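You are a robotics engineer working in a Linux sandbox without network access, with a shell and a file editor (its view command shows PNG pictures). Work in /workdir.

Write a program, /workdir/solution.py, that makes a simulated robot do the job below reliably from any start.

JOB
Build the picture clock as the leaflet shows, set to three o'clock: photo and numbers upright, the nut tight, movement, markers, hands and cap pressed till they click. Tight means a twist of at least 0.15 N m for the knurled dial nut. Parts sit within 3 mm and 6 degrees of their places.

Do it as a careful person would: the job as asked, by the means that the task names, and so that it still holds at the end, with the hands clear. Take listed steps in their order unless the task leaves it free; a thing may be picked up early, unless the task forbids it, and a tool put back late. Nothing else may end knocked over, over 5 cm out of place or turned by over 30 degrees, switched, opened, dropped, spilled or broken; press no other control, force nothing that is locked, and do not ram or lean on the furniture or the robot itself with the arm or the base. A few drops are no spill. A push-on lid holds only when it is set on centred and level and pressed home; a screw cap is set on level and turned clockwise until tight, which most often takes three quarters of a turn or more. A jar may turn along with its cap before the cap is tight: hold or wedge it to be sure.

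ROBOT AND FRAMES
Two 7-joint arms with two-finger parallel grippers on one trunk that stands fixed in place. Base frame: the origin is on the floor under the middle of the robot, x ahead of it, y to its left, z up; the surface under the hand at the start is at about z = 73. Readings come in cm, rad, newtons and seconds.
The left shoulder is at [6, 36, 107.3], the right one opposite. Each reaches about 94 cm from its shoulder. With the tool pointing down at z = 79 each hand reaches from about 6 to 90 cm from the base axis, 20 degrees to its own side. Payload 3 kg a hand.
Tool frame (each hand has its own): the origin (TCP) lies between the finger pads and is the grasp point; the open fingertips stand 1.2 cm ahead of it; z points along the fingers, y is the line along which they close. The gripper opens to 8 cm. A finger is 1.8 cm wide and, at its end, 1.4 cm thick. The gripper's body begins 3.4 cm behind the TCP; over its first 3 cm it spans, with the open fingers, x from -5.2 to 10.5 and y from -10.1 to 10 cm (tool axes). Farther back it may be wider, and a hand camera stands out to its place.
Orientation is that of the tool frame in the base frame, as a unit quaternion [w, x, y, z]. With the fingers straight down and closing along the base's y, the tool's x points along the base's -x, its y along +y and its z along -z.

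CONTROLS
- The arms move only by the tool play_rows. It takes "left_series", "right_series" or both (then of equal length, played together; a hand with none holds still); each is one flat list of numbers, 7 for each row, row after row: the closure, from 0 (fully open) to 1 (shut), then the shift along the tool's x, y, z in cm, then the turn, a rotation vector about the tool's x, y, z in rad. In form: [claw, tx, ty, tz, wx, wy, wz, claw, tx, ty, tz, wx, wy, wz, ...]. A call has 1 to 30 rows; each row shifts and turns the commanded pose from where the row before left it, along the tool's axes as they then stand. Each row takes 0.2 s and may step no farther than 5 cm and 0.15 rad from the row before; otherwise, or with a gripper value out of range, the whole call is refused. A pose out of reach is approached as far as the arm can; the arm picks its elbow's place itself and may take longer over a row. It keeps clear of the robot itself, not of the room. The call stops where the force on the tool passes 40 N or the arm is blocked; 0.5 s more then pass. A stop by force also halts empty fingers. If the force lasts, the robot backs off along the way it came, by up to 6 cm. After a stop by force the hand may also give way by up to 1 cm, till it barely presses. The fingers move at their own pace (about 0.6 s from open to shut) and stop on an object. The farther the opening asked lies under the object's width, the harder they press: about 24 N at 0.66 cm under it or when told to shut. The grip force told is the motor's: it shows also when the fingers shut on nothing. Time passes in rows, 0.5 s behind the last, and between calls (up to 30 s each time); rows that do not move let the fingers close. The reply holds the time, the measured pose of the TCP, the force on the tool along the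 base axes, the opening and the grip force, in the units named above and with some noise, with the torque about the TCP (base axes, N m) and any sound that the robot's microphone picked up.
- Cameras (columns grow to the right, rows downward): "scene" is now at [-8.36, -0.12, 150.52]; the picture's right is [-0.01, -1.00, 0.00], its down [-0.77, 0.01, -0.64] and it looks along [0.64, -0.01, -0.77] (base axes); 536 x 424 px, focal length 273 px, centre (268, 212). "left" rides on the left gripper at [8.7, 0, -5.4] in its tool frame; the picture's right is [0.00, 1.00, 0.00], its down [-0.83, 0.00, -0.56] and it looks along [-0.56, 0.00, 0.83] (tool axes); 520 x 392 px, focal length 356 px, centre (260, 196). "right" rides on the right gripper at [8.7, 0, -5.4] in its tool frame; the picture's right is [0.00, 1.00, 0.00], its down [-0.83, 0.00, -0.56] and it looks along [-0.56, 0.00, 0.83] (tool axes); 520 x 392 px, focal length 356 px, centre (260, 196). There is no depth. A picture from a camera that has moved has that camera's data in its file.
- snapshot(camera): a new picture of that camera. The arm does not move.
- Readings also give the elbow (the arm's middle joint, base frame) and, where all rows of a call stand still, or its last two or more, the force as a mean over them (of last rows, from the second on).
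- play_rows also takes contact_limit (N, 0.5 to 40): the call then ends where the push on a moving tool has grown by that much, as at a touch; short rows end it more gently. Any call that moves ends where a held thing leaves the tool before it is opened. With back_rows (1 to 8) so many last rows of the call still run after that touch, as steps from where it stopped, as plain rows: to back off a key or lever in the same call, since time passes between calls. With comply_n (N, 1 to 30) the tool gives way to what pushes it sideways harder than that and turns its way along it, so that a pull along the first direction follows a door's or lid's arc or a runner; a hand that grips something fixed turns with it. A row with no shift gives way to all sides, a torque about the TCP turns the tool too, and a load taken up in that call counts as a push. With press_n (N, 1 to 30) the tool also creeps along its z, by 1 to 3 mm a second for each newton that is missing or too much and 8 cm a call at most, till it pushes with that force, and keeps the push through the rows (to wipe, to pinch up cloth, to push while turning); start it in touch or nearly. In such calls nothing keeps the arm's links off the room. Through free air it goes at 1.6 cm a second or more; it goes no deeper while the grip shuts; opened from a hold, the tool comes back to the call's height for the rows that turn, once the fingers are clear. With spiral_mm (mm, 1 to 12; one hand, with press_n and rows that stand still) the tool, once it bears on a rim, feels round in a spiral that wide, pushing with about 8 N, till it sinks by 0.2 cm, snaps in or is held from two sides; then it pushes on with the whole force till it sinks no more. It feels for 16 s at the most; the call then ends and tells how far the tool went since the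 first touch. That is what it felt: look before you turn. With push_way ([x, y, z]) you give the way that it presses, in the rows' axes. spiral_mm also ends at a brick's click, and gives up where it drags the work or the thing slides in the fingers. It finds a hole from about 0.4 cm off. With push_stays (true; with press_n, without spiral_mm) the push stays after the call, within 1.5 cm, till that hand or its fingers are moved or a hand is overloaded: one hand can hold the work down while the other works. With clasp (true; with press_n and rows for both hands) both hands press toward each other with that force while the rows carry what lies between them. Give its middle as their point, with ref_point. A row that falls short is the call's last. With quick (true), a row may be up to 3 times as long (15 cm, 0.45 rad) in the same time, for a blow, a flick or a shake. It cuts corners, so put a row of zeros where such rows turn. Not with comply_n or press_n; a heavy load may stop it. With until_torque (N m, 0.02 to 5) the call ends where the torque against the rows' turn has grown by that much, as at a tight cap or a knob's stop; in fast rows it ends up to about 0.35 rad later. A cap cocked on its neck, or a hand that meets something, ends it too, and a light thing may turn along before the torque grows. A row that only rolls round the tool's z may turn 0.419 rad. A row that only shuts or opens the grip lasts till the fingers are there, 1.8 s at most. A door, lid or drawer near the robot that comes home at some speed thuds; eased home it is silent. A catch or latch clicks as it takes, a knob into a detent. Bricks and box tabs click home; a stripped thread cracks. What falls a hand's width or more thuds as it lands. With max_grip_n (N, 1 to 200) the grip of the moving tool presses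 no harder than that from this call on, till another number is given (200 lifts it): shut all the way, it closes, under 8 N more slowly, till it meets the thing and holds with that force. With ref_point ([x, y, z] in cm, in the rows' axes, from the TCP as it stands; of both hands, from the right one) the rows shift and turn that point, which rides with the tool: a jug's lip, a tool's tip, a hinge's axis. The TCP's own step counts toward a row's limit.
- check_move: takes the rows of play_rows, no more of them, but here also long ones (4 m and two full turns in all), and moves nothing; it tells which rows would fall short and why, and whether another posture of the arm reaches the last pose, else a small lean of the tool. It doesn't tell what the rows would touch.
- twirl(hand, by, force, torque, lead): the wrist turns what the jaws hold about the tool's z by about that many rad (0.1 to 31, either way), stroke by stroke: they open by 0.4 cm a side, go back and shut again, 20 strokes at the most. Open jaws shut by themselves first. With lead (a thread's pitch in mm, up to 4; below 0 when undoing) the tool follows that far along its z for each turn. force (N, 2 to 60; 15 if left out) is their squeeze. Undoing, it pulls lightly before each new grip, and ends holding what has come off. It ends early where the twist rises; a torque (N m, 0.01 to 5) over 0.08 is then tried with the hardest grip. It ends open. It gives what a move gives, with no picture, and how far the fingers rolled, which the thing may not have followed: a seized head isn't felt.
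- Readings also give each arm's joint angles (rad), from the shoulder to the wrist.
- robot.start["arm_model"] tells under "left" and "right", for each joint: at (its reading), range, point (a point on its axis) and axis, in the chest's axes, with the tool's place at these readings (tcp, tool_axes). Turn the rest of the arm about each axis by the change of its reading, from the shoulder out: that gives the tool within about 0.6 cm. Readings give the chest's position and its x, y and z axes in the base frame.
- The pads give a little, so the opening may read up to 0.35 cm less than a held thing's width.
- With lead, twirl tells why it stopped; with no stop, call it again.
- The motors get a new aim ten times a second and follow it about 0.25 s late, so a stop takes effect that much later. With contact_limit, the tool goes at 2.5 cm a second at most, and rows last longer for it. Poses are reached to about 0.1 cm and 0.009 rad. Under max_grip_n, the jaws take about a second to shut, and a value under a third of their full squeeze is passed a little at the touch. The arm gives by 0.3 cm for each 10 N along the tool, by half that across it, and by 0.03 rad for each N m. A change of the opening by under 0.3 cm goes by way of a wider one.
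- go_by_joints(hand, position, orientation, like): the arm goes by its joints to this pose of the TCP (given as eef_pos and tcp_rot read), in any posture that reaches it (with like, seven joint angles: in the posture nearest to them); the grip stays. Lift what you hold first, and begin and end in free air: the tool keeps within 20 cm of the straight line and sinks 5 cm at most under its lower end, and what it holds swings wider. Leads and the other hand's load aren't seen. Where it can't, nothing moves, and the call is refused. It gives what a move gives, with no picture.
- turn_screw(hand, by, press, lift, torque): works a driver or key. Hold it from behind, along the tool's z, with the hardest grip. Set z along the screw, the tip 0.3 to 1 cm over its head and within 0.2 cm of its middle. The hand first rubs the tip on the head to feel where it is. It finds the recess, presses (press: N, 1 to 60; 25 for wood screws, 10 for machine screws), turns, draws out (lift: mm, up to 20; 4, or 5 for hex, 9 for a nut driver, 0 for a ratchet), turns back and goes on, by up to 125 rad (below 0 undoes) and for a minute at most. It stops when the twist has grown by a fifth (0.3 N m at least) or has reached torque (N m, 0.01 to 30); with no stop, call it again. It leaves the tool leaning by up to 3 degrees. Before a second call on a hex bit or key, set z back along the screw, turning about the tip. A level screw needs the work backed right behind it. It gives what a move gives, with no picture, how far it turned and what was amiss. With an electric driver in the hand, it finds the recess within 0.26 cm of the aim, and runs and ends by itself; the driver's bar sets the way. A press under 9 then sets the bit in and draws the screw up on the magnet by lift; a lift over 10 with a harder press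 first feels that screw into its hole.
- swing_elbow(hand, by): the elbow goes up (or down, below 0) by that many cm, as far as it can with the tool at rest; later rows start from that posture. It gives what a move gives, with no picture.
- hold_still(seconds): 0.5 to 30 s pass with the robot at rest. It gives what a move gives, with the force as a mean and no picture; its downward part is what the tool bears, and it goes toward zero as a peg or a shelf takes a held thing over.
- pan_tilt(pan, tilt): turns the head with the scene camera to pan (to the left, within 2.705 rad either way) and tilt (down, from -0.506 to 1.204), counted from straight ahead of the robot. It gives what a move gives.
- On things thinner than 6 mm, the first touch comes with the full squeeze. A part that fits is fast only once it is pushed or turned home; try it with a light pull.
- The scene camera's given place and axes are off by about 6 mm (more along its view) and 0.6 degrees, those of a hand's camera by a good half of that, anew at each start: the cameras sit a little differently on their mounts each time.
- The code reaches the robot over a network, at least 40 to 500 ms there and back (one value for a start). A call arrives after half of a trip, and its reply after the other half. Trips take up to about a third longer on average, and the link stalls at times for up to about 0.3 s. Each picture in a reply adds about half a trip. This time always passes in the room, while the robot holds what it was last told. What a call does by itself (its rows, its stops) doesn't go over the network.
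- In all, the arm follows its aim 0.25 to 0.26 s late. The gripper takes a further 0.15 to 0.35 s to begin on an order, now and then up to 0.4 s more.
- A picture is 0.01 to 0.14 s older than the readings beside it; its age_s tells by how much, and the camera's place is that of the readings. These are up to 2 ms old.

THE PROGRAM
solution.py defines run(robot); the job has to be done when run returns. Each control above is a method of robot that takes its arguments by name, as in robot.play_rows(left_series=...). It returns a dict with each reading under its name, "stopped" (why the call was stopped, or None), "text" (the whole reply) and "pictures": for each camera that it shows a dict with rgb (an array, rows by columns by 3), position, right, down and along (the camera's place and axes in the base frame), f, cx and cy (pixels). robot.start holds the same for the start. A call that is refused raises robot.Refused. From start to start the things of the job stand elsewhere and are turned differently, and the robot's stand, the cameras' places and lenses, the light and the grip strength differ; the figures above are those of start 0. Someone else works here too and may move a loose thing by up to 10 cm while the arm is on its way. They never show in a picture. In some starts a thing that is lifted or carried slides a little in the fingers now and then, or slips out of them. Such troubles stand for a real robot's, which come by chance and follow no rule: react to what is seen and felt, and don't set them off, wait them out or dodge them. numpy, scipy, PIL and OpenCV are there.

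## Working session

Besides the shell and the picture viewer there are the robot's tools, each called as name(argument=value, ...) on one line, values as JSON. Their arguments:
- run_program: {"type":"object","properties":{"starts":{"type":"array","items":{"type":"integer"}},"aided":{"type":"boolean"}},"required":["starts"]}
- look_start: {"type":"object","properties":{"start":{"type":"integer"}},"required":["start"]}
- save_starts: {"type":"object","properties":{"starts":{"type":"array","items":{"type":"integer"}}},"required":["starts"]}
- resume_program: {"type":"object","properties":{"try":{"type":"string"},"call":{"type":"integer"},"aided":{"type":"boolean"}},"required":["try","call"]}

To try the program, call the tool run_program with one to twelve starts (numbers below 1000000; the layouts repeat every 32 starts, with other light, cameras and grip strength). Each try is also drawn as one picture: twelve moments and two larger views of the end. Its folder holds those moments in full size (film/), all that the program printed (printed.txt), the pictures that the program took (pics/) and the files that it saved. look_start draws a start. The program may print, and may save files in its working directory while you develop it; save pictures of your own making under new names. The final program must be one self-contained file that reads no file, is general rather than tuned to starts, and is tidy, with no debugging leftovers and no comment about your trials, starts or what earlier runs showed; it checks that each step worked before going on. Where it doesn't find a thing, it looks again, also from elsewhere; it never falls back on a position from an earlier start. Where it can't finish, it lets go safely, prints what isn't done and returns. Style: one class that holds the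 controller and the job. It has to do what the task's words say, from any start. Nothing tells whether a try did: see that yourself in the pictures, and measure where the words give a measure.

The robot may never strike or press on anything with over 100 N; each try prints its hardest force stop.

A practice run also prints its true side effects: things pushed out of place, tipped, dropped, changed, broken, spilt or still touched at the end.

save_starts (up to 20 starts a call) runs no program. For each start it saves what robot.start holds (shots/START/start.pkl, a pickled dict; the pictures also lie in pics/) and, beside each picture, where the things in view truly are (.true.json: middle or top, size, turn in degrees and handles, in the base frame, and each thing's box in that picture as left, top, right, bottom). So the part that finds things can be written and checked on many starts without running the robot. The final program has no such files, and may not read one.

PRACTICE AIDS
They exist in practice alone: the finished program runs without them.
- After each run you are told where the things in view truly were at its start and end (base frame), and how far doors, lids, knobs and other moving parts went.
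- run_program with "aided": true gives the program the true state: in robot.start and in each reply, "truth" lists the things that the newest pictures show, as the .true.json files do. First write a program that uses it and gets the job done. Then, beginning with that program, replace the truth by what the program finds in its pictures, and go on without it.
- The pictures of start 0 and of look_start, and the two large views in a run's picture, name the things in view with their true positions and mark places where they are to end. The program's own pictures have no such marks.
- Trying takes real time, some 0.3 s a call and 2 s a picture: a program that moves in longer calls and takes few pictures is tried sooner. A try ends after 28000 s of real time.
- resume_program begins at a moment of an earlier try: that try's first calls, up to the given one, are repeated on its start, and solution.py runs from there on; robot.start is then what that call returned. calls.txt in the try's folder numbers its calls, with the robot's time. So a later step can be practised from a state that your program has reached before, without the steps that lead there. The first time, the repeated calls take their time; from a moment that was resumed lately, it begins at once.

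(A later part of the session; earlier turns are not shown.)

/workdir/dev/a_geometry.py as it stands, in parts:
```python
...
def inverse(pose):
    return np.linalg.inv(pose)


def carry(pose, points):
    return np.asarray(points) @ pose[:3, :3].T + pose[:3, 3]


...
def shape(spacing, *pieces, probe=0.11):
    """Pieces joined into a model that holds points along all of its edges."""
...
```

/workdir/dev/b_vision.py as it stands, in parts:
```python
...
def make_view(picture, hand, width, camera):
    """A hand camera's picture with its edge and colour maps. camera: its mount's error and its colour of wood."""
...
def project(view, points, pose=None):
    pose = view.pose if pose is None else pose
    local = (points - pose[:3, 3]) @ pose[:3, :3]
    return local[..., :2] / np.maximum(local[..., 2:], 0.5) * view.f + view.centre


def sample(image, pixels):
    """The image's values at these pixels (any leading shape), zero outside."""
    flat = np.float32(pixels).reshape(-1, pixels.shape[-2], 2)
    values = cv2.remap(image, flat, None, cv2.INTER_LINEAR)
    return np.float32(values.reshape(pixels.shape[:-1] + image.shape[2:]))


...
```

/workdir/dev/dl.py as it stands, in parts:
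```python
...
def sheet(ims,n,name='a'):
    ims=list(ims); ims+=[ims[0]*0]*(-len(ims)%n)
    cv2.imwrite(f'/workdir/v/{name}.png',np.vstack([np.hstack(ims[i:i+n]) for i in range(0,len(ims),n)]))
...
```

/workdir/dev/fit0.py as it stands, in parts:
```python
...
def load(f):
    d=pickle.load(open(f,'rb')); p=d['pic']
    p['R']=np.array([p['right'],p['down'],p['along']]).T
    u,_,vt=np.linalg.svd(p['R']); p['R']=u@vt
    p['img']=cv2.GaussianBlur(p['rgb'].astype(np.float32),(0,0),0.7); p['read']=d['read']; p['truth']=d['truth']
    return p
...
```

```bash
cd /workdir; cat dev/d_reach.py
```

```text
# ---------------------------------------------------------------- room for the hand and reach of the arm

SIDES = {"left": 1, "right": -1}
PARKED = {hand: tool_pose((40, 37 * side, 108), 0) for hand, side in SIDES.items()}


def lattice(xs, ys, zs, spacing):
    """Points on the sides and on the leading face of a box in the tool's frame."""
    points = np.array(list(product(*(np.linspace(*ends, 2 + int(np.ptp(ends) / spacing)) for ends in (xs, ys, zs)))))
    return points[(points == points.max(0)).any(1) | (points == points.min(0))[:, :2].any(1)]


FINGER = np.vstack([lattice((-0.9, 0.9), (0, 1.4), (-0.7, 1.2), 0.65),
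                    [(x, y, z) for x in (-1.1, 0, 1.1) for y, z in ((2.1, -1.6), (2.8, -2.6))]])
BODY = np.vstack([lattice((-2.3, 2.3), (-10.2, 10.2), (-4.6, -3.4), 1.3), lattice((-3.1, 3.1), (-10.2, 10.2), (-11, -5), 2.2),
                  lattice((-5.2, -2), (-1.6, 1.6), (-8.3, -4.5), 1.3), lattice((3, 11), (-1.5, 1.5), (-8.3, -4.9), 1.4),
                  lattice((-7, 7), (-7, 7), (-15.5, -11.5), 3), lattice((-4.5, 4.5), (-4.5, 4.5), (-28, -18), 3.5)])
WRIST = np.vstack([np.c_[ring(7 * np.cos(a), count=14), np.full(14, -7 * np.sin(a))] for a in (0, 0.6, 1.1, 1.4)])


def widened(heights):
    """The heights as the fingers and the hand's body must respect them, each with three growing margins."""
    def grown(margin):
        size = 2 * round(margin / CELL) + 1
        return cv2.dilate(heights, cv2.getStructuringElement(cv2.MORPH_ELLIPSE, (size, size))) + TABLE

    return Bag(fingers=np.dstack([grown(margin) + 0.08 for margin in (0.2, 0.4, 0.8)]),
               body=np.dstack([grown(margin) + over for margin, over in ((0.8, 0.35), (1.4, 0.5), (2.6, 0.8))]))


def posture(hand, tools):
    """For each tool pose: the wrist's place, the arm's spare reach, the yaw, and the last joint's turn off its middle."""
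    shoulder, along = np.array([6, 36 * SIDES[hand], 107.3]), tools[:, :3, 2]
    flange = tools[:, :3, 3] - 20.7 * along
    outward = unit((flange - shoulder) * (1, 1, 0))
    wrist = flange - 8.8 * unit(outward - along * (outward * along).sum(1, keepdims=True))
    middle = np.arctan2(outward[:, 1], outward[:, 0]) - SIDES[hand] * np.pi / 4
    twist = wrap(np.arctan2(-tools[:, 0, 1], tools[:, 1, 1]) - middle)
    return Bag(wrist=wrist, slack=71.9 - np.linalg.norm(wrist - shoulder, axis=1), yaw=middle + twist, twist=np.abs(twist))


def intrusion(heights, tools, points, origins=None):
    """For each tool pose and margin, how far the points lie under the heights."""
    world = (points @ tools[:, :3, :3].transpose(0, 2, 1) if origins is None else points) \
        + (tools[:, :3, 3] if origins is None else origins)[:, None]
    return (heights[map_cells(world)] - np.float32(world[..., 2:])).max(1)


def finger_points(opening):
    return np.vstack([(FINGER + (0, opening / 2, 0)) * (1, side, 1) for side in (1, -1)])


def effort(hand, tools, opening, room, lenient=False):
    """How awkward each tool pose is for the hand: 0 with room and reach to spare, infinite where it can't be."""
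    tools = np.reshape(tools, (-1, 4, 4))
    arm, across = posture(hand, tools), -SIDES[hand] * tools[:, 1, 3]
    cost = ramp(-arm.slack, -4, -0.7) + 0.6 * ramp(arm.twist, 1.2, 2.55) + ramp(across, 6, 24)
    cost[(arm.slack < 0.7 - lenient) | (arm.slack > 45) | (arm.twist > 2.55 + 0.25 * lenient) | (across > 24 + lenient)] = np.inf
    possible = np.flatnonzero(np.isfinite(cost))
    for chunk in (possible[k:k + 300] for k in range(0, len(possible), 300)):
        for depth in (intrusion(room.fingers, tools[chunk], finger_points(opening)),
                      np.maximum(intrusion(room.body, tools[chunk], BODY),
                                 intrusion(room.body, tools[chunk], WRIST, arm.wrist[chunk]))):
            cost[chunk] += np.array([np.inf, 1.2, 0.35, 0])[(depth <= 0).sum(1)]
    return cost


def path(hand, start, end, step=4.0, turn=0.14):
    """Tool poses from start (left out) to end, turning the way that the last joint allows."""
    ends = np.array([start, end])
    first, last = (np.r_[tool[:3, 3], yaw, turn_between(np.eye(4), inverse(tool_pose((0, 0, 0), yaw)) @ tool)]
                   for tool, yaw in zip(ends, posture(hand, ends).yaw))
    way = last - first
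    count = int(max(np.linalg.norm(way[:3]) / step, (abs(way[3]) + np.linalg.norm(way[4:])) / turn)) + 1
    return [tool_pose(x[:3], x[3]) @ rigid(turn=x[4:]) for x in np.linspace(first, last, count + 1)[1:]]


def sweep(hand, start, goals, step=4.0, turn=0.14):
    poses = [start]
    for goal in goals:
        poses += path(hand, poses[-1], goal, step, turn)
    return poses


def raised(tool, by):
    return shifted(tool, by * UP)


def route(hand, start, end, load, room):
    """Waypoints from start to end: up as far as the fingers and their load need, across and down."""
    def drawn_in(tool, by, height):
        inward = np.r_[(42, 8 * SIDES[hand]) - tool[:2, 3], 0]
        return shifted(tool, inward * min(1, by / (np.linalg.norm(inward) + 1e-6)) + max(0, height - tool[2, 3]) * UP)

    def waypoints(first, last, height):
        return [drawn_in(start, 0, height), drawn_in(start, first, height), drawn_in(end, last, height), drawn_in(end, 0, height)]

    options = []
    for first, last in ((0, 0), (10, 0), (0, 10), (10, 10), (22, 22)):
        tools = np.array(sweep(hand, start, waypoints(first, last, 0), 1.5))
        arm = posture(hand, tools)
        depth = np.max([intrusion(room.body, tools, load), intrusion(room.body, tools, BODY),
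                        intrusion(room.body, tools, WRIST, arm.wrist)], 0) + 1.0
        for margin, risk in enumerate((8, 3, 0)):
            height = np.max((tools[:, 2, 3] + depth[:, margin])[depth[:, margin] > 0], initial=TABLE)
            cost = risk + max(0, height - 82) + 0.3 * (first + last) + 20 * max(0, 0.5 - arm.slack.min())
            options.append((cost, first, last, height))
    _, first, last, height = min(options)
    if height > 112:
        raise RuntimeError("there is no clear way for the hand")
    return waypoints(first, last, height) + [end]


# ---------------------------------------------------------------- the leaflet's steps and how to hold the parts

def handling(width, band, low, entry, force, round_=False):
    """How to hold and fit a part: its width between the fingers, the heights on it that they may pinch, the
    least height of the fingertips over its foot, how high over its seat it can first touch, and the push."""
    return Bag(width=width, band=band, low=low, entry=entry, force=force, round=round_)


HANDLING = {
    "movement": handling(1.2, (2.2, 3.8), 2.0, 3.1, 20), "photo": handling(3.36, (0.45, 1.4), 0.57, 4.5, 10),
    "nut": handling(2.6, (0, 0.76), 0.2, 3.1, 5, True), "tile": handling(2.6, (0.8, 1.7), 1.08, 0.8, 12),
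    "stud": handling(1.6, (0.8, 1.6), 1.08, 0.8, 12, True), "hour": handling(1.8, (0, 0.8), 0.2, 2.2, 12),
    "minute": handling(1.8, (0, 0.8), 0.2, 1.3, 12), "cap": handling(1.62, (0, 0.8), 0.18, 0.5, 12, True),
}
BLADES = {"hour": (1, 0, 0), "minute": (0, 1, 0)}


def leaflet_steps(case):
    def step(name, kind, seat, number=None):
        return Bag(name=name, kind=kind, seat=rigid(seat), number=number)

    holes = sorted(STUD_HOLES, key=lambda hole: carry(case, (*hole, 0))[1])
    return [step("movement", "movement", (0, 0, 0.5)), step("photo", "photo", (0, 0, 2.3), 0), step("nut", "nut", (0, 0, 3.7)),
            *[step(f"tile {number}", "tile", (*hole, CASE_TOP - PIN), number) for number, hole in TILE_HOLES.items()],
            *[step(f"stud {k + 1}", "stud", (*hole, CASE_TOP - PIN)) for k, hole in enumerate(holes)],
            step("hour hand", "hour", (0, 0, 4.6)), step("minute hand", "minute", (0, 0, 5.5)), step("cap", "cap", (0, 0, 6.3))]


def upright(part):
    return lean(part.pose) < 0.2


def lowest(points, pose):
    return carry(pose, points)[:, 2].min()


def grasps(part):
    """Ways to pinch the part, as a list of groups of (tool pose, cost); those of a group differ only by a shift."""
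    how, axis = HANDLING[part.kind], part.pose[:3, 2]
    line = carry(part.pose, np.outer(np.linspace(*how.band, 17), UP))
    if upright(part):
        limit, pitches = part.pose[2, 3] + how.low, (0, -0.2, 0.2, -0.4, 0.35, 0.5, 0.65)
    else:
        limit, pitches = lowest(SHAPES[part.kind].corners, part.pose) + 0.15, np.arange(-0.56, 0.9, 0.08)
    if abs(axis[2]) < 0.95:
        yaws = np.arctan2(axis[1], axis[0]) + turns(2)
    else:
        yaws = heading(part.pose) + turns(4 if part.kind == "tile" else 24)
    groups = []
    for yaw, pitch in product(yaws, pitches):
        tool, cost = tool_pose(line[8], yaw, pitch), (2.5 if upright(part) else 0.5) * abs(pitch)
        if part.kind in BLADES:
            toward_camera = tool_pose((0, 0, 0), yaw)[:3, 0] @ part.pose[:3, :3] @ BLADES[part.kind]
            cost += 0.8 * (1 - toward_camera) if abs(toward_camera) > 0.6 else np.inf
        tool = raised(tool, max(limit - lowest(FINGER, tool), -0.3))
        group = []
        for slide in np.linspace(-1.6, 1.6, 17):
            slid = shifted(tool, slide * np.array([np.cos(yaw), np.sin(yaw), 0]))
            x, _, z = ((line - slid[:3, 3]) @ slid[:3, :3]).T
            pinched = (np.abs(x) < 0.75) & (z < 1.2)
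            length = pinched.mean() * np.ptp(how.band)
            if length > 0.28 and cost < np.inf:
                group.append((slid, cost + 4 * max(0, 0.55 - length) + 0.8 * abs(x[pinched].mean())))
        if group:
            groups.append(sorted(group, key=lambda grasp: grasp[1])[:6])
    return groups


def pickups(part, hand, opening, room):
    """The grasps that the hand can reach, as (the tool's pose in the part's frame, cost)."""
    groups = grasps(part)
    costs = iter(effort(hand, [tool for group in groups for tool, _ in group], opening, room))
    best = [min(((tool, cost + next(costs)) for tool, cost in group), key=lambda grasp: grasp[1]) for group in groups]
    return [(inverse(part.pose) @ tool, cost) for tool, cost in best if cost < np.inf]


def layings(part, hold, spots, yaw):
    """Poses to put the held part down in, as (pose, cost): upright, or else nearer to it than it lies now."""
    now, axis = lean(part.pose), (part.pose @ hold)[:3, 1]
    tilts = [(0, 0)] if upright(part) else [(0, 0), (0.15, 1.5), (0.95, 4), (QUARTER, 5), (1.75, 5.5), (1.85, 6.5), (1.95, 8)]
    toward_upright = np.sign(np.cross(part.pose[:3, 2], UP) @ axis) if now < 3 else 0
    for (tilt, cost), way in product(tilts, (1, -1)):
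        if way == (toward_upright or 1) or now >= 3:
            turned = rigid(turn=way * (now - tilt) * axis) @ part.pose
            if (tilt == 0 or tilt < now - 0.4) and (turned @ hold)[2, 2] < -0.6:
                turned = raised(turned, TABLE - min(lowest(SHAPES[part.kind].corners, turned), lowest(FINGER, turned @ hold) - 0.12))
                fall = lowest(SHAPES[part.kind].corners, turned) - TABLE
                for turn in turns(12):
                    pose = yawed((0, 0, 0), turn) @ turned
                    astray = 0 if HANDLING[part.kind].round else 0.2 * abs(wrap(heading(pose) - yaw))
                    for place, crowding in spots:
                        yield shifted(pose, np.r_[place - pose[:2, 3], 0]), cost + crowding + astray + (10 if tilt < 0.2 else 1) * fall


def cheapest_moves(hand, options, release, room, opening):
    """Of the options (hold, end pose of the part, cost), those whose end the hand can reach, with their whole cost."""
    costs = effort(hand, [end @ hold for hold, end, _ in options], release, room) + [cost for _, _, cost in options]
    return [Bag(hand=hand, hold=options[k][0], end=options[k][1], cost=costs[k], opening=opening)
            for k in np.argsort(costs)[:12] if costs[k] < np.inf]


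def open_spots(heights, count=3):
    """Places on the table where both hands have the most room to put a part down, as (place, cost)."""
    cost = (ramp(-distance_to(heights > 0), -8, -2.5) * 3 + ramp(-distance_to(heights > 3), -13, -5)
            + np.linalg.norm((PLACES - (44, 0)) / (14, 22), axis=-1) ** 2 + 9 * (PLACES[..., 0] < 36))
    spots = []
    for _ in range(count):
        cell = np.unravel_index(cost.argmin(), CELLS)
        spots.append((map_place(cell), 0.5 * cost[cell]))
        cost[away_from(map_place(cell)) < 7] = np.inf
    return spots


def viewing_pose(point, yaw, pitch, distance):
    """The tool pose whose camera looks at the point from that far."""
    camera = tool_pose((0, 0, 0), yaw, pitch) @ MOUNT
    return tool_pose(point - distance * camera[:3, 2] - camera[:3, 3], yaw, pitch)
```

```bash
cd /workdir; head -c 29000 dev/e_job.py
```

```text
# ---------------------------------------------------------------- the robot at work

SURVEY = [(x, y, yaw, pitch) for x, yaw, pitch, ys in (
    (58, -0.7, -0.05, (-28, -18, -8, 2)), (58, 0.7, -0.05, (-2, -12, -22, -32)), (36, 0, -0.2, (-32, -21, -10, 1))) for y in ys]
NUT_TORQUE = 0.25


class ClockBuilder:
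    """Moves the arms, keeps track of the parts and works through the leaflet's steps.

    A step that goes wrong raises RuntimeError; the hand is then freed and the step is tried afresh.
    """

    def __init__(self, robot):
        self.robot, self.reading = robot, robot.start
        self.closure = dict.fromkeys(SIDES, 0.0)
        self.hand = "right"
        self.cameras = {}
        self.case = self.rack = self.walls = self.obstacles = self.held = None
        self.loose, self.fitted, self.leads, self.steps = [], [], [], []
        self.clicks = 0

    # -------- arms

    def tool(self, hand=None):
        hand = hand or self.hand
        turn = Rotation.from_quat(np.roll(self.reading[f"{hand}_tcp_rot"], -1)).as_rotvec()
        return rigid(self.reading[f"{hand}_eef_pos"], turn)

    def width(self):
        return self.reading[f"{self.hand}_width"]

    def note(self, reply):
        """Keeps a reply's readings and counts the clicks heard. True if nothing stopped the call."""
        self.reading = reply
        words = re.findall("[a-z]+", reply["text"])
        self.clicks += words.count("snap") - words.count("pop")
        return not reply["stopped"]

    def series(self, hand, poses):
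        """The argument of play_rows that leads through the poses."""
        steps = [inverse(first) @ second for first, second in zip(poses, poses[1:])]
        rows = [(self.closure[hand], *step[:3, 3], *turn_between(np.eye(4), step)) for step in steps]
        return {f"{hand}_series": [float(value) for row in rows for value in row]}

    def play(self, poses, **options):
        """Plays the hand through the poses. True if it got to the last one."""
        for first in range(0, len(poses) - 1, 30):
            done = self.note(self.robot.play_rows(**self.series(self.hand, poses[first:first + 31]), **options))
            if self.held and self.width() < 0.6 * HANDLING[self.held.part.kind].width:
                self.leads += [self.tool()[:3, 3], poses[first][:3, 3]]
                self.held = None
                raise RuntimeError("the part slipped out of the fingers")
            if not done:
                return False
        return True

    def move(self, goals, step=4.0):
        """Moves through free air, coming to rest at each goal."""
        poses = [self.tool()]
        for goal in goals:
            if goal is goals[-1] or np.abs(goal - poses[-1]).max() > 0.01:
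                poses += path(self.hand, poses[-1], goal, step) + [goal]
        if not self.play(poses):
            raise RuntimeError(f"the arm was stopped: {self.reading['stopped']}")
        if np.linalg.norm(self.tool()[:3, 3] - goals[-1][:3, 3]) > 1.0:
            raise RuntimeError("the arm fell short")

    def settle(self, goal):
        """Makes up for the arm's friction with a few small corrections."""
        for _ in range(3):
            if np.abs(goal - self.tool())[:3, 3].max() > 0.04 or np.linalg.norm(turn_between(self.tool(), goal)) > 0.005:
                self.move([goal], 1.5)

    def creep(self, goal, limit, step=0.25):
        """Goes slowly toward the goal. False if a touch of limit newtons came first."""
        return self.play(sweep(self.hand, self.tool(), [goal, goal], step), contact_limit=limit)

    def grip(self, width):
        self.closure[self.hand] = 1 - width / 8
        self.play([self.tool()] * 2)

    def rise(self, by):
        self.move([raised(self.tool(), min(by, 1.5)), raised(self.tool(), by)][by <= 1.5:], 1.5)

    def travel(self, goal, opening=None):
        """Takes the hand and its load to the goal, over all that stands between."""
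        load = finger_points(max(self.width(), opening or 0))
        if self.held:
            load = np.vstack([load, carry(self.held.pose, SHAPES[self.held.part.kind].points)])
        waypoints = route(self.hand, self.tool(), goal, load, self.room())
        if opening:
            self.closure[self.hand] = 1 - opening / 8
        self.move(waypoints, 3.0 if self.held else 4.0)

    def use(self, hand):
        """Makes this the working hand; the other one goes out of its way."""
        for self.hand in SIDES:
            if self.hand != hand and gap(self.tool(), PARKED[self.hand]) > 2:
                self.travel(PARKED[self.hand])
        self.hand = hand

    def within_reach(self, hand, goals):
        self.use(hand)
        poses = sweep(hand, self.tool(), goals, 100, 1.0)
        return "every row is in reach" in self.robot.check_move(**self.series(hand, poses))["text"]

    # -------- what stands where

    def boards(self):
        """What parts can lie on."""
        photo = [(SHAPES["photo"], self.case @ step.seat) for step in self.fitted if step.kind == "photo"]
        return [(SHAPES["case"], self.case), (SHAPES["rack"], self.rack)] + photo

    def built(self):
        return [(SHAPES[step.kind], self.case @ step.seat) for step in self.fitted]

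    def solids(self, without=None):
        return (self.boards()[:2] + self.built() + [(SHAPES["hanger"], self.case)]
                + [solid_of(part) for part in self.loose if part is not without])

    def heights(self, without=None):
        return np.maximum(self.obstacles, relief(self.solids(without)))

    def room(self, without=None):
        return widened(self.heights(without))

    def sockets(self):
        return np.vstack([carry(pose, np.c_[holes, np.zeros(len(holes))])[:, :2] for pose, holes in (
            (self.case, [*TILE_HOLES.values(), *STUD_HOLES]), (self.rack, RACK_ROUND_HOLES + RACK_SQUARE_HOLES))])

    def kinds_left(self):
        return list(dict.fromkeys(step.kind for step in self.steps[len(self.fitted):]))

    def forget(self, part):
        self.loose = [other for other in self.loose if other is not part]

    # -------- looking

    def picture(self, hand):
        return self.robot.snapshot(camera=hand)["pictures"][hand]

    def look(self):
        return make_view(self.picture(self.hand), self.hand, self.width(), self.cameras[self.hand])

    def look_at(self, point, earlier=(), distance=27):
        """A view of the point from the best place within reach, away from the earlier views' places."""
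        tools = np.array([viewing_pose(point, yaw, pitch, distance) for yaw in turns(12) for pitch in (-0.4, -0.15, 0.15, 0.45)])
        eyes = (tools @ MOUNT)[:, :3, 3]
        cost = (np.tile([0, 0.2, 0.6, 1.2], 12) + 10 * (tools[:, 0, 3] > 78)
                + [5 * hidden(point[None], eye, self.boards())[0] for eye in eyes]
                + sum(3 * np.exp(-((eyes - view.eye) ** 2).sum(1) / 100) for view in earlier))
        room, options = self.room(), []
        for hand in SIDES:
            turn = np.abs(posture(hand, tools).yaw - posture(hand, self.tool(hand)[None]).yaw)
            total = cost + effort(hand, tools, 8, room) + 0.15 * turn + 0.5 * (hand != self.hand)
            options += [(total[k], hand, k) for k in np.flatnonzero(np.isfinite(total))]
        for _, hand, k in sorted(options)[:5]:
            if self.within_reach(hand, [tools[k]]):
                self.travel(tools[k], 8)
                return [self.look()]
        return []

    def scan(self):
        """Both hands take pictures of the table from well above it."""
        pictures = {hand: [] for hand in SIDES}
        self.closure = dict.fromkeys(SIDES, 0.0)
        for x, y, yaw, pitch in SURVEY:
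            goals = {"left": tool_pose((0, 0, 0), yaw, pitch), "right": tool_pose((0, 0, 0), yaw or min(0, y / 64), pitch)}
            ways = {hand: sweep(hand, self.tool(hand), [shifted(goal, (x, y + 42 * (hand == "left"), 105) - (goal @ MOUNT)[:3, 3])], 4.5)
                    for hand, goal in goals.items()}
            rows, series = max(map(len, ways.values())) + 1, {}
            for hand, poses in ways.items():
                series.update(self.series(hand, poses + poses[-1:] * (rows - len(poses))))
            if not self.note(self.robot.play_rows(**series)):
                raise RuntimeError(f"the arms were stopped: {self.reading['stopped']}")
            for hand in SIDES:
                pictures[hand].append(self.picture(hand))
        for hand in SIDES:
            self.cameras.setdefault(hand, Bag(fault=np.eye(4), wood=wood_hue(pictures[hand])))
        return [make_view(picture, hand, 8, self.cameras[hand]) for hand in SIDES for picture in pictures[hand]]

    def find_boards(self, views):
        case = find_board(views, [*TILE_HOLES.values(), *STUD_HOLES], CASE_TOP, QUARTER)
        rack = find_board(views, RACK_ROUND_HOLES + RACK_SQUARE_HOLES, RACK_TOP, np.pi)
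        case, rack = calibrate(views, [(SHAPES["case face"], case), (SHAPES["rack"], rack)], self.cameras)
        if agreement(views, SHAPES["case face"], case) < 0.3:
            raise RuntimeError("the case was not found")
        self.case = upright_case(views, case)
        self.rack = max(rack, rack @ yawed((0, 0, 0), np.pi), key=lambda pose: agreement(views, SHAPES["rack"], pose))
        self.steps = leaflet_steps(self.case)

    def survey(self):
        """Maps the table: the case, the rack, what is in the way, and the loose parts."""
        if self.obstacles is not None:
            self.use(None)
            self.hand = "right"
        views = self.scan()
        if self.case is None:
            self.find_boards(views)
        self.walls = find_walls(views, self.boards())
        self.obstacles = np.maximum(self.walls, 10 * (PLACES[..., 0] > 30), dtype=np.float32)
        unseen = ((distance_to(self.walls > 0) > 2) & (relief(self.boards()) == 0)
                  & (np.abs(PLACES - (63, -11)) < (32, 61)).all(-1))
        for _ in range(4):
            unseen &= votes(views, [view.free for view in views], 0.8, self.boards())[1] < 2
            need = blurred(unseen, 4.0) * unseen
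            if need.max() < 0.04:
                break
            place = map_place(np.unravel_index(need.argmax(), CELLS))
            views += self.look_at(np.r_[place, TABLE + 0.8], views)
            unseen &= away_from(place) > 7
        self.walls = find_walls(views, self.boards())
        self.take_stock(views, np.ones(CELLS, bool) if self.fitted else relief(self.boards()[:1]) == 0)
        self.obstacles = find_obstacles(views, self.boards(), self.loose, self.walls)

    def take_stock(self, views, wanted):
        """Brings the list of loose parts up to date for the wanted cells."""
        boards, wanted = self.boards(), wanted & (distance_to(self.walls > 0) > 1.0)
        for part in self.loose:
            shown = best_views(views, hub_of(part), boards, 4)
            if shown and wanted[map_cells(hub_of(part))] and merit(shown, part.kind, part.pose, boards) < 0.3:
                self.forget(part)
        known = self.built()[2 * (len(self.fitted) > 1):] + [(SHAPES["hanger"], self.case)] + [solid_of(part) for part in self.loose]
        self.loose += find_parts(views, self.kinds_left(), boards, self.sockets(), wanted, known)

    def search(self, place):
        """Looks from two sides for parts around the place."""
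        point, views = np.r_[place[:2], TABLE + 0.8 + relief(self.boards())[map_cells(place)]], []
        for _ in range(2):
            views += self.look_at(point, views)
        if views:
            self.take_stock(views, away_from(place) < 16)

    def check_case(self, view, play):
        """Follows the case, which may have shifted by about play."""
        blockers = self.built() + ([(SHAPES[self.held.part.kind], view.tool @ self.held.pose)] if self.held else [])
        pose = refine([view], SHAPES["case face"], self.case, (play, play, 0, 0, 0, play / 10), (2 * play, play, 0.1, 0.05), blockers)
        if agreement([view], SHAPES["case face"], pose, blockers) < 0.2:
            raise RuntimeError("the case is not where it was")
        self.case = pose

    def check_hold(self, view):
        """Measures how the part sits in the fingers, where it may have slid or swung."""
        kind, start = self.held.part.kind, view.tool @ self.held.pose
        model = SHAPES[kind]
        pinch = view.tool @ rigid(carry(self.held.pose, np.mean(HANDLING[kind].band) * UP))
        firm = refine([view], model, start, (0.06, 0.05, 0.04, 0.01, 0.015, 0.04), (0.15, 0.1, 0.05), frame=pinch)
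        slid = [refine([view], model, pinch @ rigid((0, 0, drop), (0, swing, 0)) @ inverse(pinch) @ start,
                       (0.15, 0.05, 0.25, 0.02, 0.15, 0.15), (0.25, 0.15, 0.1, 0.05), frame=pinch)
                for drop in (0, 0.35) for swing in (-0.3, 0, 0.3)]
        best = max([firm] + slid, key=lambda pose: agreement([view], model, pose) + 0.06 * (pose is firm))
        self.held.pose = inverse(view.tool) @ best

    # -------- choosing a part and a way to move it

    def candidates(self, step):
        """The loose parts that are, or on a closer look may be, the step's part; the likeliest first."""
        def doubt(part):
            if part.kind == step.kind and part.number in (step.number, None):
                return (part.number != step.number) + 0.5 * (not upright(part)) + (part.merit < 0.44)
            return 3 - part.merit if KINDS[part.kind].paint == KINDS[step.kind].paint and not part.inspected else np.inf

        near = [part for part in self.loose if doubt(part) < np.inf]
        return sorted(near, key=lambda part: (doubt(part), -part.layings, part.pose[1, 3]))

    def moves(self, part, step):
        """Ways to bring the part to its seat, or else nearer to that by putting it down afresh; the best first."""
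        how, heights = HANDLING[part.kind], self.heights(part)
        room, spots, seat = widened(heights), open_spots(heights), self.case @ step.seat
        seats = [seat @ yawed((0, 0, 0), turn) for turn in turns(24 if how.round else 1)]
        ready = part.kind == step.kind and part.number == step.number and upright(part)
        afresh = min((cost for hand in SIDES for _, cost in pickups(Bag(kind=step.kind, pose=seat), hand, how.width + 1, room)), default=9)
        moves = []
        for opening, tight in ((how.width + 1.2, 0), (how.width + 0.5, 1.5)):
            for hand in SIDES:
                holds = sorted(pickups(part, hand, opening, room), key=lambda pickup: pickup[1])
                direct = [(hold, end, cost + tight) for hold, cost in holds for end in seats if ready]
                aside = [(hold, end, cost + tight + more + afresh + 1.2 + 2 * part.layings * ready)
                         for hold, cost in holds[:8 if ready else None] for end, more in layings(part, hold, spots, heading(seat))]
                for options, final in ((direct, True), (aside, False)):
                    moves += [Bag(final=final, **vars(move)) for move in cheapest_moves(hand, options, how.width + 0.8, room, opening)]
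            if moves:
                break
        return sorted(moves, key=lambda move: move.cost)

    def choose(self, step):
        """The part to take and the move for it. Looks again, nearby and then all over, while there is none."""
        surveyed = False
        while True:
            parts = self.candidates(step)
            if self.leads:
                self.search(self.leads.pop(0))
                if any(part.kind == step.kind and not any(part is old for old in parts) for part in self.loose):
                    self.leads = []
                continue
            for part in parts:
                for move in self.moves(part, step)[:30:3]:
                    grasp, end = part.pose @ move.hold, move.end @ move.hold
                    if self.within_reach(move.hand, [raised(grasp, 7), grasp, raised(grasp, 7), raised(end, 6), end]):
                        return part, move
            if surveyed:
                raise LookupError("its part is not to be found within reach")
            self.survey()
            surveyed = True

    # -------- handling a part

    def inspect(self, part, move):
        """Comes down over the part and looks at it twice. True if it is what it seemed and lies as it did."""
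        before, number, views, blockers = part.pose, part.number, [], self.solids(part)
        self.travel(raised(part.pose @ move.hold, 7), move.opening)
        for height in (7, 2.6):
            reached = not views or self.creep(raised(part.pose @ move.hold, height), 5, 0.5)
            views.append(self.look())
            part.pose = track(views, part, blockers)
            part.merit = merit(views[-1:], part.kind, part.pose, blockers)
            if part.merit < 0.28 or not reached:
                self.forget(part)
                self.leads.append(hub_of(part))
                raise RuntimeError("the part is not where it was")
        spot = spot_at(hub_of(part), KINDS[part.kind].paint, part.width, relief(self.boards()), self.sockets())
        other = identify(views, self.kinds_left(), spot, blockers) if part.kind not in ("movement", "photo") else None
        same = (not other or other.merit < merit(views, part.kind, part.pose, blockers) + 0.02 or other.kind == part.kind
                and abs(lean(other.pose) - lean(part.pose)) < 0.2 and abs(other.pose[2, 3] - part.pose[2, 3]) < 0.3)
        if not same:
            part.kind, part.pose, part.merit, part.number = other.kind, other.pose, other.merit, None
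        read_face(views, part, blockers)
        part.inspected = True
        return same and part.number == number and np.linalg.norm(turn_between(before, part.pose)) < 0.3

    def pick(self, part, move):
        goal, how = part.pose @ move.hold, HANDLING[part.kind]
        self.settle(raised(goal, 2.6))
        self.creep(goal, 4, 0.3)
        if self.tool()[2, 3] - goal[2, 3] < 0.25:
            self.settle(goal)
            self.grip(0)
        self.forget(part)
        if not -0.4 < self.width() - how.width < 0.25:
            self.leads.append(hub_of(part))
            if self.width() > 0.3:
                self.grip(move.opening)
            raise RuntimeError("the fingers did not get the part")
        pose = inverse(self.tool()) @ part.pose
        self.held = Bag(part=part, pose=shifted(pose, (0, -carry(pose, np.mean(how.band) * UP)[1], 0)))
        self.rise(2.5)

    def holding_at(self, pose):
        """The tool pose that puts the held part at this pose."""
        return pose @ inverse(self.held.pose)

    def release(self):
        width, self.held = self.width(), None
        self.grip(width + 0.9)

    def lay(self, end):
        """Puts the held part down on the table in that pose."""
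        part = self.held.part
        self.travel(self.holding_at(raised(end, 2.5)))
        self.check_hold(self.look())
        goal = self.holding_at(end)
        if effort(self.hand, raised(goal, 0.3), self.width(), self.room())[0] == np.inf:
            goal = shifted(self.tool(), (0, 0, goal[2, 3] - self.tool()[2, 3]))
        self.settle(raised(goal, 1.0))
        if not self.creep(raised(goal, -0.4), 2, 0.15):
            self.move([raised(self.tool(), max(0, 0.03 * (self.reading[f"{self.hand}_contact_force"][2] - 1)))])
        part.pose, part.layings = self.tool() @ self.held.pose, part.layings + 1
        self.release()
        self.rise(5)
        if lean(part.pose) < 0.25:
            part.pose = resting(part.kind, 0, heading(part.pose), hub_of(part), TABLE)
            self.loose.append(part)
        else:
            self.leads.append(hub_of(part))

    def press(self, force):
        """Pushes straight down, feeling round for the hole."""
        tool = self.tool()
        self.play([tool] * 4, press_n=force, spiral_mm=3, push_way=[float(value) for value in -tool[2, :3]])

    def push_home(self, step):
        """Lowers the held part into its seat. True once it has clicked or, if it has no catch, is down."""
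        def above_seat():
            return (self.tool() @ self.held.pose)[2, 3] - (self.case @ step.seat)[2, 3]

        clicks = self.clicks
        for _ in range(4):
            before = above_seat()
            self.creep(raised(self.tool(), -before - 0.4), 3)
            if step.kind == "nut" and above_seat() < 0.72:
                return True
            if self.clicks <= clicks:
                self.press(HANDLING[step.kind].force)
            if self.clicks > clicks or step.kind == "photo" and above_seat() < 0.3:
                return True
            if above_seat() > max(before - 0.1, 0.3):
                break
        return False

    def insert(self, step, end):
        """Takes the held part to its seat and presses it home."""
        entry, seat = HANDLING[step.kind].entry, inverse(self.case) @ end
        self.travel(self.holding_at(raised(end, entry + 4)))
        for play in (0.3, 0.1, 0.1, 0.1):
            view = self.look()
            self.check_hold(view)
            self.check_case(view, play)
            goal = self.holding_at(self.case @ seat)
            if effort(self.hand, raised(goal, 0.05), self.width(), self.room(), True)[0] == np.inf:
                raise RuntimeError("the part has shifted too far in the fingers")
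            self.settle(raised(goal, entry + 0.7))
            if play < 0.3:
                if self.push_home(step):
                    return self.release()
                self.rise(goal[2, 3] + entry + 0.7 - self.tool()[2, 3])
        raise RuntimeError("the part would not go into its seat")

    def tighten(self, step):
        """Turns the nut down its thread till it is tight."""
        axis = (self.case @ step.seat)[:3, 3] + 1.7 * UP
        room, yaws = self.room(), turns(24)
        costs = effort(self.hand, [tool_pose(axis + 0.7 * UP, yaw) for yaw in yaws], 3.6, room)
        yaw = yaws[np.argmin(sum(np.roll(np.minimum(costs, 50), k) for k in range(-5, 6)))]
        for _ in range(8):
            self.settle(tool_pose(axis, yaw))
            self.note(self.robot.twirl(hand=self.hand, by=12.6, force=25, torque=NUT_TORQUE, lead=1))
            self.closure[self.hand] = 1 - self.width() / 8
            if "torque" in (self.reading["stopped"] or ""):
                return
        raise RuntimeError("the nut would not tighten")

    def verify(self, step):
        """Looks whether the part sits in its seat."""
        self.rise(6)
        view = self.look()
        self.fitted.append(step)
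        self.check_case(view, 0.15)
        self.fitted.pop()
        seat, model, blockers = self.case @ step.seat, SHAPES[step.kind], self.boards()[:1] + self.built()
        pose = refine([view], model, seat, (0.03, 0.03, 0.3, 0.01, 0.01, 0.2), (0.25, 0.15, 0.1, 0.05), blockers, seat)
        if agreement([view], model, pose, blockers) < 0.25 or abs(pose[2, 3] - seat[2, 3]) > 0.25 or abs(turn_between(seat, pose)[2]) > 0.08:
            self.leads.append(seat[:3, 3])
            raise RuntimeError("the part does not sit right")

    # -------- the job

    def attempt(self, step):
        """One go at the step: it ends with the part fitted, or better placed or better known for the next go."""
        part, move = self.choose(step)
        if not self.inspect(part, move) or part.kind != step.kind or part.number not in (None, step.number):
            return self.rise(4)
        self.pick(part, move)
        if not move.final:
            return self.lay(move.end)
        self.insert(step, move.end)
        if step.kind == "nut":
            self.tighten(step)
        self.verify(step)
        self.fitted.append(step)

    def free_hand(self):
        """Lifts the hand clear and puts down what it holds."""
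        self.rise(max(1.0, TABLE + 11 - self.tool()[2, 3]))
        if self.held:
            part, hold, heights = self.held.part, inverse(self.held.pose), self.heights()
            part.pose = self.tool() @ self.held.pose
            options = [(hold, end, cost) for end, cost in layings(part, hold, open_spots(heights), heading(part.pose))]
            moves = cheapest_moves(self.hand, options, self.width() + 0.8, widened(heights), 0)
            self.lay(moves[0].end if moves else shifted(part.pose, np.r_[open_spots(heights)[0][0], TABLE + 2] - hub_of(part)))

    def persist(self, action, done, tries):
        """Repeats the action till done() holds, freeing the hand after each setback."""
        trouble = False
        for _ in range(tries):
            try:
                if trouble:
                    self.free_hand()
                    trouble = False
                action()
            except (RuntimeError, self.robot.Refused) as error:
                trouble = True
                print("Setback:", error)
            if done():
                return
        raise LookupError("it failed too often")

    def build(self):
        try:
            self.persist(self.survey, lambda: self.obstacles is not None, 3)
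            for count, step in enumerate(self.steps):
                self.persist(lambda: self.attempt(step), lambda: len(self.fitted) > count, 14)
            print("The clock is built and set to three o'clock.")
        except LookupError as error:
            left = [step.name for step in self.steps[len(self.fitted):]] or ["the whole clock"]
            print(f"Gave up on {left[0]}: {error}. Not done: {', '.join(left)}.")
        if self.obstacles is not None:
            self.free_hand()
            self.use(None)


def run(robot):
    ClockBuilder(robot).build()
```

```bash
cd /workdir; cat dev/x_hand.py; cat dev/dl.py; cat dev/q10.py; cat dev/q11.py
```

```text
def run(robot):
    import pickle
    b=ClockBuilder(robot); out=[]
    for me,other in (('left','right'),('right','left')):
        s=SIDES[other]
        b.hand=me; b.move([tool_pose((45,-s*38,108),0)])
        b.hand=other; b.move([tool_pose((50,s*14,100),0)])
        b.hand=me; b.move([tool_pose((50,-s*24,116),s*1.5708,0.75)])
        for yaw in (0,-s*.785,-s*1.57,-s*2.36):
            b.hand=other; b.move([tool_pose((50,s*14,100),yaw)])
            out.append((b.picture(me),b.tool(other),other,yaw))
        b.hand=other; b.move([tool_pose((50,s*25,105),0)])
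        b.hand=me; b.move([tool_pose((45,-s*30,108),0)])
    pickle.dump(out,open('hand.pkl','wb'))
import os; os.environ['OMP_NUM_THREADS']='1'; os.environ['OPENBLAS_NUM_THREADS']='1'
import glob,pickle,json,time,sys
for f in sorted(glob.glob('/workdir/dev/[a-e]_*.py')): exec(compile(open(f).read(),f,'exec'))
cv2.setNumThreads(1)
np.set_printoptions(precision=3,suppress=True,linewidth=170)
STARTS=[32,33,35,41,42,43,49,54,56,58,59,61]
def survey(s):
    S=pickle.load(open(sorted(glob.glob(f'/workdir/runs/*_start{s}/survey.pkl'))[-1],'rb'))
    cams={h:Bag(fault=np.eye(4),wood=wood_hue([v['pic'] for v in S if v['hand']==h])) for h in ('left','right')}
    V=[make_view(v['pic'],v['hand'],v['read'][v['hand']+'_width'],cams[v['hand']]) for v in S]
    T={}
    for v in S:
        for t in v['truth'] or []: T[(t['name'],tuple(t['centre']))]=t
    return V,list(T.values()),cams
def old(f,hand,cam,width=8.0): return make_view(pickle.load(open(f,'rb'))['pic'],hand,width,cam)
def show(view,items,k=2,box=None,gamma=.8):
    im=cv2.resize(view.rgb[...,::-1],None,fx=k,fy=k,interpolation=cv2.INTER_CUBIC); im=np.uint8(255*(im/255.)**gamma); mid=None
    for m,p in items:
        e=trace(view,SHAPES[m] if isinstance(m,str) else m,p)
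        for u,v in e.pixels: cv2.circle(im,(int(round((u+.5)*k-.5)),int(round((v+.5)*k-.5))),1 if k>2.5 else 0,(0,0,255),-1)
        if mid is None: mid=project(view,carry(p,(SHAPES[m] if isinstance(m,str) else m).middle))*k
    if box: im=cv2.getRectSubPix(im,(box,box),(float(mid[0]),float(mid[1])))
    return im
def sheet(ims,n,name='a'):
    ims=list(ims); ims+=[ims[0]*0]*(-len(ims)%n)
    cv2.imwrite(f'/workdir/v/{name}.png',np.vstack([np.hstack(ims[i:i+n]) for i in range(0,len(ims),n)]))
def heat(a,lo,hi): return cv2.applyColorMap(np.uint8(255*ramp(a,lo,hi))[::-1,::-1],cv2.COLORMAP_JET)
def boards(s):
    V,T,cams=survey(s); f=f'/workdir/v/b{s}.pkl'
    if os.path.exists(f):
        case,rack,faults=pickle.load(open(f,'rb'))
        for h in cams: cams[h].fault=faults[h]
        for v in V: aim_view(v,faults[v.hand])
    else:
        case=find_board(V,list(TILE_HOLES.values())+STUD_HOLES,CASE_TOP,QUARTER)
        rack=find_board(V,RACK_ROUND_HOLES+RACK_SQUARE_HOLES,RACK_TOP,np.pi)
        case,rack=calibrate(V,[(SHAPES['case face'],case),(SHAPES['rack'],rack)],cams)
        case=upright_case(V,case)
        rack=max((rack,rack@yawed((0,0,0),np.pi)),key=lambda p:agreement(V,SHAPES['rack'],p))
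        pickle.dump((case,rack,{h:cams[h].fault for h in cams}),open(f,'wb'))
    return V,T,cams,case,rack

def kind_of(n):
    for k,w in [('movement','movement'),('photo','photo'),('nut','dial nut'),('tile','tile'),('stud','stud'),('hour','hour hand'),('minute','minute'),('cap','center cap')]:
        if w in n: return k
def centre(p): return carry(p.pose,SHAPES[p.kind].middle)
def socks(case,rack): return np.vstack([carry(P,np.c_[H,np.zeros(len(H))])[:,:2] for P,H in [(case,list(TILE_HOLES.values())+STUD_HOLES),(rack,RACK_ROUND_HOLES+RACK_SQUARE_HOLES)]])
def judge(P,T):
    used=set(); good=[]; errs=[]
    for t in T:
        k=kind_of(t['name'])
        if not k: continue
        d=[np.hypot(*(centre(p)[:2]-t['centre'][:2])) for p in P]; i=int(np.argmin(d)); p=P[i]
        if d[i]>(3 if k in('hour','minute','movement') else 1.2): print('   MISS',k,t['centre'],t.get('tilt')); continue
        used.add(i); per={'tile':90,'photo':90}.get(k,360); dy=0 if k in('stud','nut','cap') or t['tilt']>5 else wrap(np.degrees(heading(p.pose))-t['yaw'],per)
        if p.kind!=k or abs(np.degrees(lean(p.pose))-t['tilt'])>8 or d[i]>.25 or abs(dy)>4: print('   BAD',k,t['centre'],t['tilt'],'->',p.kind,round(np.degrees(lean(p.pose))),round(d[i],2),round(dy),round(p.merit,2),p.views,getattr(p,'rivals',''))
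        else: good.append(p.merit); errs.append(d[i])
    print('   extra',[(p.kind,round(np.degrees(lean(p.pose))),*map(round,centre(p)[:2]),round(float(p.merit),2)) for i,p in enumerate(P) if i not in used])
    print('   good',len(good),np.sort(good)[:4].round(2),'err',np.max(errs).round(2))
exec(open('/workdir/dev/dl.py').read())
np.set_printoptions(legacy='1.25')
ims=[]
for s in list(map(int,sys.argv[1:])) or STARTS:
    V,T,cams,case,rack=boards(s); t0=time.time()
    b=ClockBuilder(Bag(start={})); b.case,b.rack=case,rack; b.steps=leaflet_steps(case); f=f'/workdir/v/st{s}.pkl'
    if os.path.exists(f): b.walls,b.obstacles,b.loose=pickle.load(open(f,'rb'))
    else:
        b.walls=find_walls(V,b.boards()); b.take_stock(V,relief(b.boards()[:1])==0); b.obstacles=find_obstacles(V,b.boards(),b.loose,b.walls)
        pickle.dump((b.walls,b.obstacles,b.loose),open(f,'wb'))
    del V
    ims.append(heat(b.heights(),0,14)); o=[]; t1=time.time()
    for st in b.steps:
        C=b.candidates(st)
        if not C or C[0].kind!=st.kind: o.append(st.name+':none'); b.fitted.append(st); continue
        p=C[0]; txt=st.name[:3]+st.name[-2:].strip()+':'
        for k in range(4):
            M=b.moves(p,st)
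            if not M: txt+='FAIL'; break
            m=M[0]; g=p.pose@m.hold; e=m.end@m.hold
            pit=lambda t: round(np.degrees(np.arcsin(t[2,0])))
            txt+=f"{m.hand[0]}{m.cost:.1f}"+(f"({pit(g)},{pit(e)})" if pit(g) or pit(e) else '')+('' if m.final else f'>{round(np.degrees(lean(m.end)))}>')
            if m.final: break
            p.pose=m.end if lean(m.end)<.01 else resting(p.kind,0 if lean(m.end)<.3 else QUARTER if lean(m.end)>1.3 else 1.1 if p.kind=='stud' else .85,heading(m.end),m.end[:2,3],TABLE); p.layings+=1
            if upright(p): p.number=st.number
        o.append(txt); b.forget(p); b.fitted.append(st)
    print(s,round(t1-t0),round(time.time()-t1),*o,flush=True)
sheet(ims,2,'a' if sys.argv[1]=='42' else 'b')
exec(open('/workdir/dev/dl.py').read())
np.set_printoptions(legacy='1.25',precision=2)
ims=[]
for s in [49,54,43,58,41,56]:
    case,rack,_=pickle.load(open(f'/workdir/v/b{s}.pkl','rb'))
    b=ClockBuilder(Bag(start={})); b.case,b.rack=case,rack; b.steps=leaflet_steps(case); b.walls,b.obstacles,b.loose=pickle.load(open(f'/workdir/v/st{s}.pkl','rb'))
    for p in b.loose:
        room=b.room(p); w=HANDLING[p.kind].width+.5
        if any(pickups(p,h,w,room) for h in SIDES): continue
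        G=np.array([t for g in grasps(p) for t,_ in g]); best=[]
        for h in SIDES:
            a=posture(h,G); f=intrusion(room.fingers,G,finger_points(w))[:,0]; bd=intrusion(room.body,G,BODY)[:,0]; wr=intrusion(room.body,G,WRIST,a.wrist)[:,0]
            v=np.c_[.7-a.slack,a.twist-2.55,f,bd,wr]
            for k in np.argsort(np.maximum(v,0).sum(1))[:1]: best.append((np.maximum(v[k],0).sum(),h,round(a.yaw[k],2),round(np.arcsin(G[k,2,0]),2),v[k]))
        print(s,p.kind,hub_of(p),round(np.degrees(lean(p.pose))),round(heading(p.pose),2),'best slack,twist,finger,body,wrist',min(best)[1:])
        H=b.heights(); c=map_pixels(hub_of(p)); im=cv2.getRectSubPix(H,(120,120),tuple(map(float,c))); im=cv2.resize(heat(im**.5,0,3.5),None,fx=3,fy=3,interpolation=0); cv2.circle(im,(180,180),2,(255,255,255),-1); ims.append(im)
sheet(ims,4)
```

```bash
cd /workdir; cat > dev/q12.py <<'E'
exec(open('/workdir/dev/dl.py').read())
H=pickle.load(open('/workdir/runs/017_start9/hand.pkl','rb'))
cam=Bag(fault=np.eye(4),wood=np.zeros(2))
ims=[]
for pic,tool,name,yaw in H:
    v=make_view(pic,'left',8,cam)
    im=np.uint8(255*(v.rgb[...,::-1]/255.)**.7).copy()
    for a,c in zip(np.eye(3),[(0,0,255),(0,255,0),(255,0,0)]):
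        p=project(v,carry(tool,[(0,0,0),a*4])); cv2.line(im,tuple(map(int,p[0])),tuple(map(int,p[1])),c,1)
    cv2.putText(im,f'{name} {yaw:.2f}',(5,15),0,.5,(0,0,255))
    ims.append(im)
sheet(ims,4)
E
python dev/q12.py
```

```text
(no output)
```

View /workdir/v/a.png

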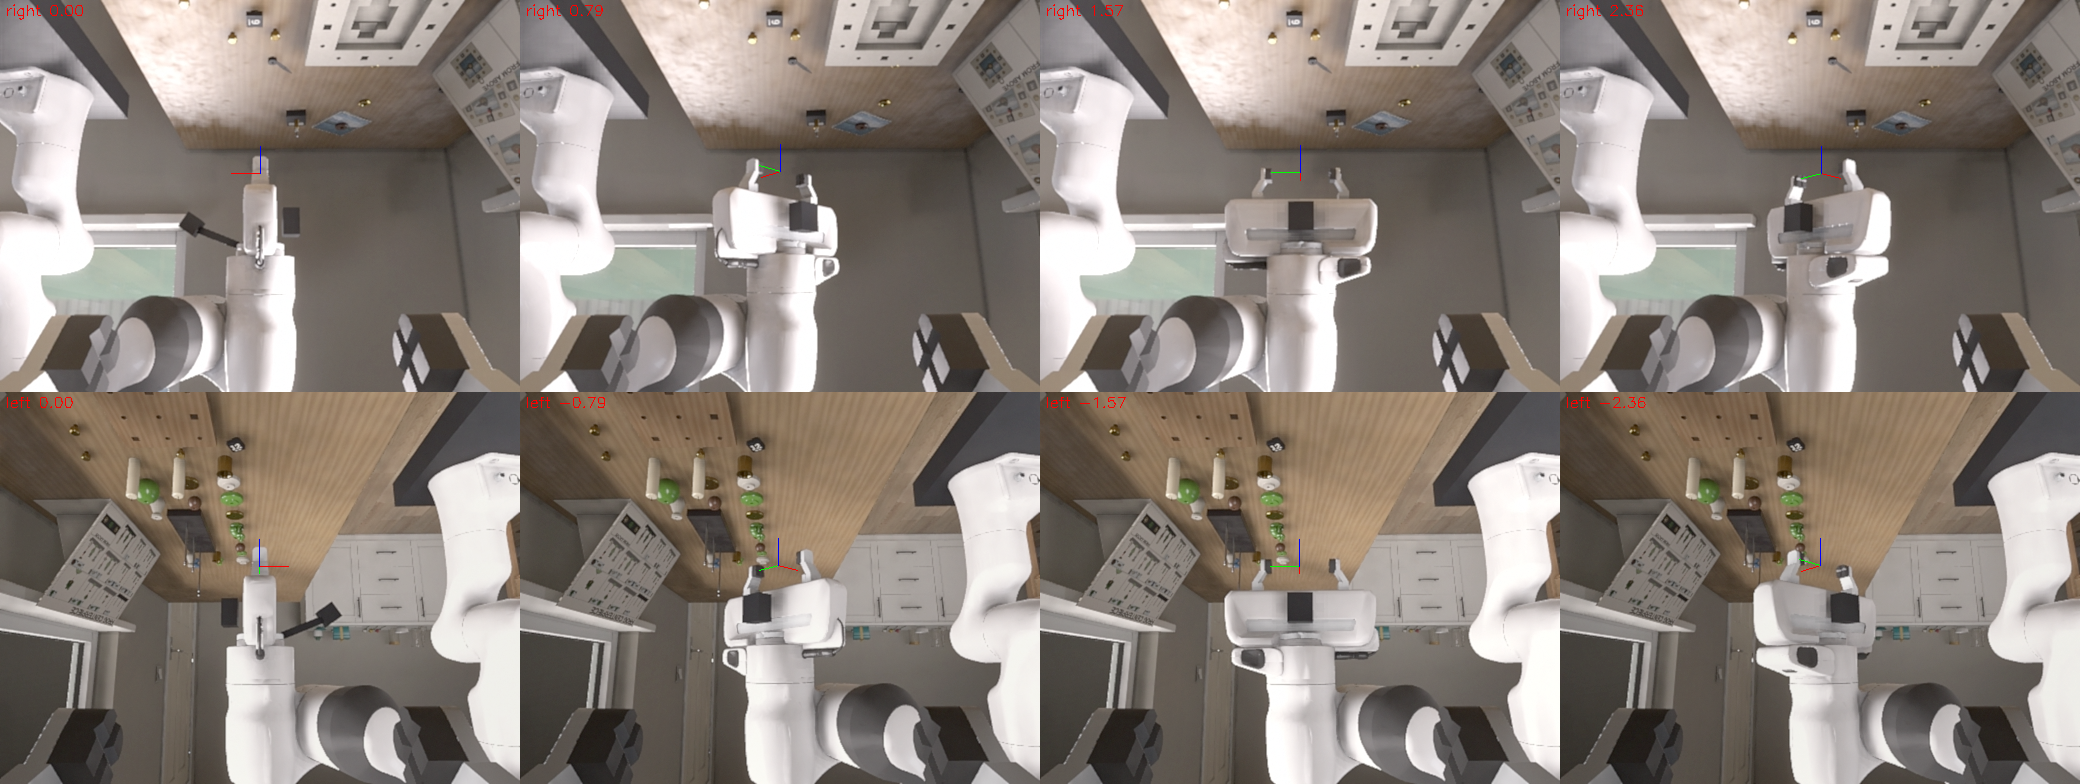

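```bash
cd /workdir; cat > dev/q12.py <<'E'
exec(open('/workdir/dev/dl.py').read())
H=pickle.load(open('/workdir/runs/017_start9/hand.pkl','rb'))
cam=Bag(fault=np.eye(4),wood=np.zeros(2))
ims=[]
for k in (0,2,4,6):
    pic,tool,name,yaw=H[k]
    v=make_view(pic,'left',8,cam)
    ax=0 if k%4==0 else 1
    u=np.arange(-14,14,.04); z=np.arange(-26,3,.04)
    P=np.zeros((len(z),len(u),3)); P[...,ax]=u[None]; P[...,2]=z[:,None]
    im=np.uint8(255*(sample(v.rgb,project(v,carry(tool,P)))[...,::-1]/255.)**1.0).copy()
    for g in range(-14,14,2):
        cv2.line(im,(int((g+14)/.04),0),(int((g+14)/.04),im.shape[0]),(0,160,0),1); cv2.putText(im,str(g),(int((g+14)/.04)+2,12),0,.45,(0,0,255))
    for g in range(-26,3,2):
        cv2.line(im,(0,int((g+26)/.04)),(im.shape[1],int((g+26)/.04)),(0,160,0),1); cv2.putText(im,str(g),(2,int((g+26)/.04)-2),0,.45,(0,0,255))
    cv2.putText(im,f'{name} {"xy"[ax]} eye {carry(inverse(tool),v.eye).round()}',(105,700),0,.6,(0,0,255),2)
    ims.append(im)
sheet(ims,2)
E
python dev/q12.py
```

```text
(no output)
```

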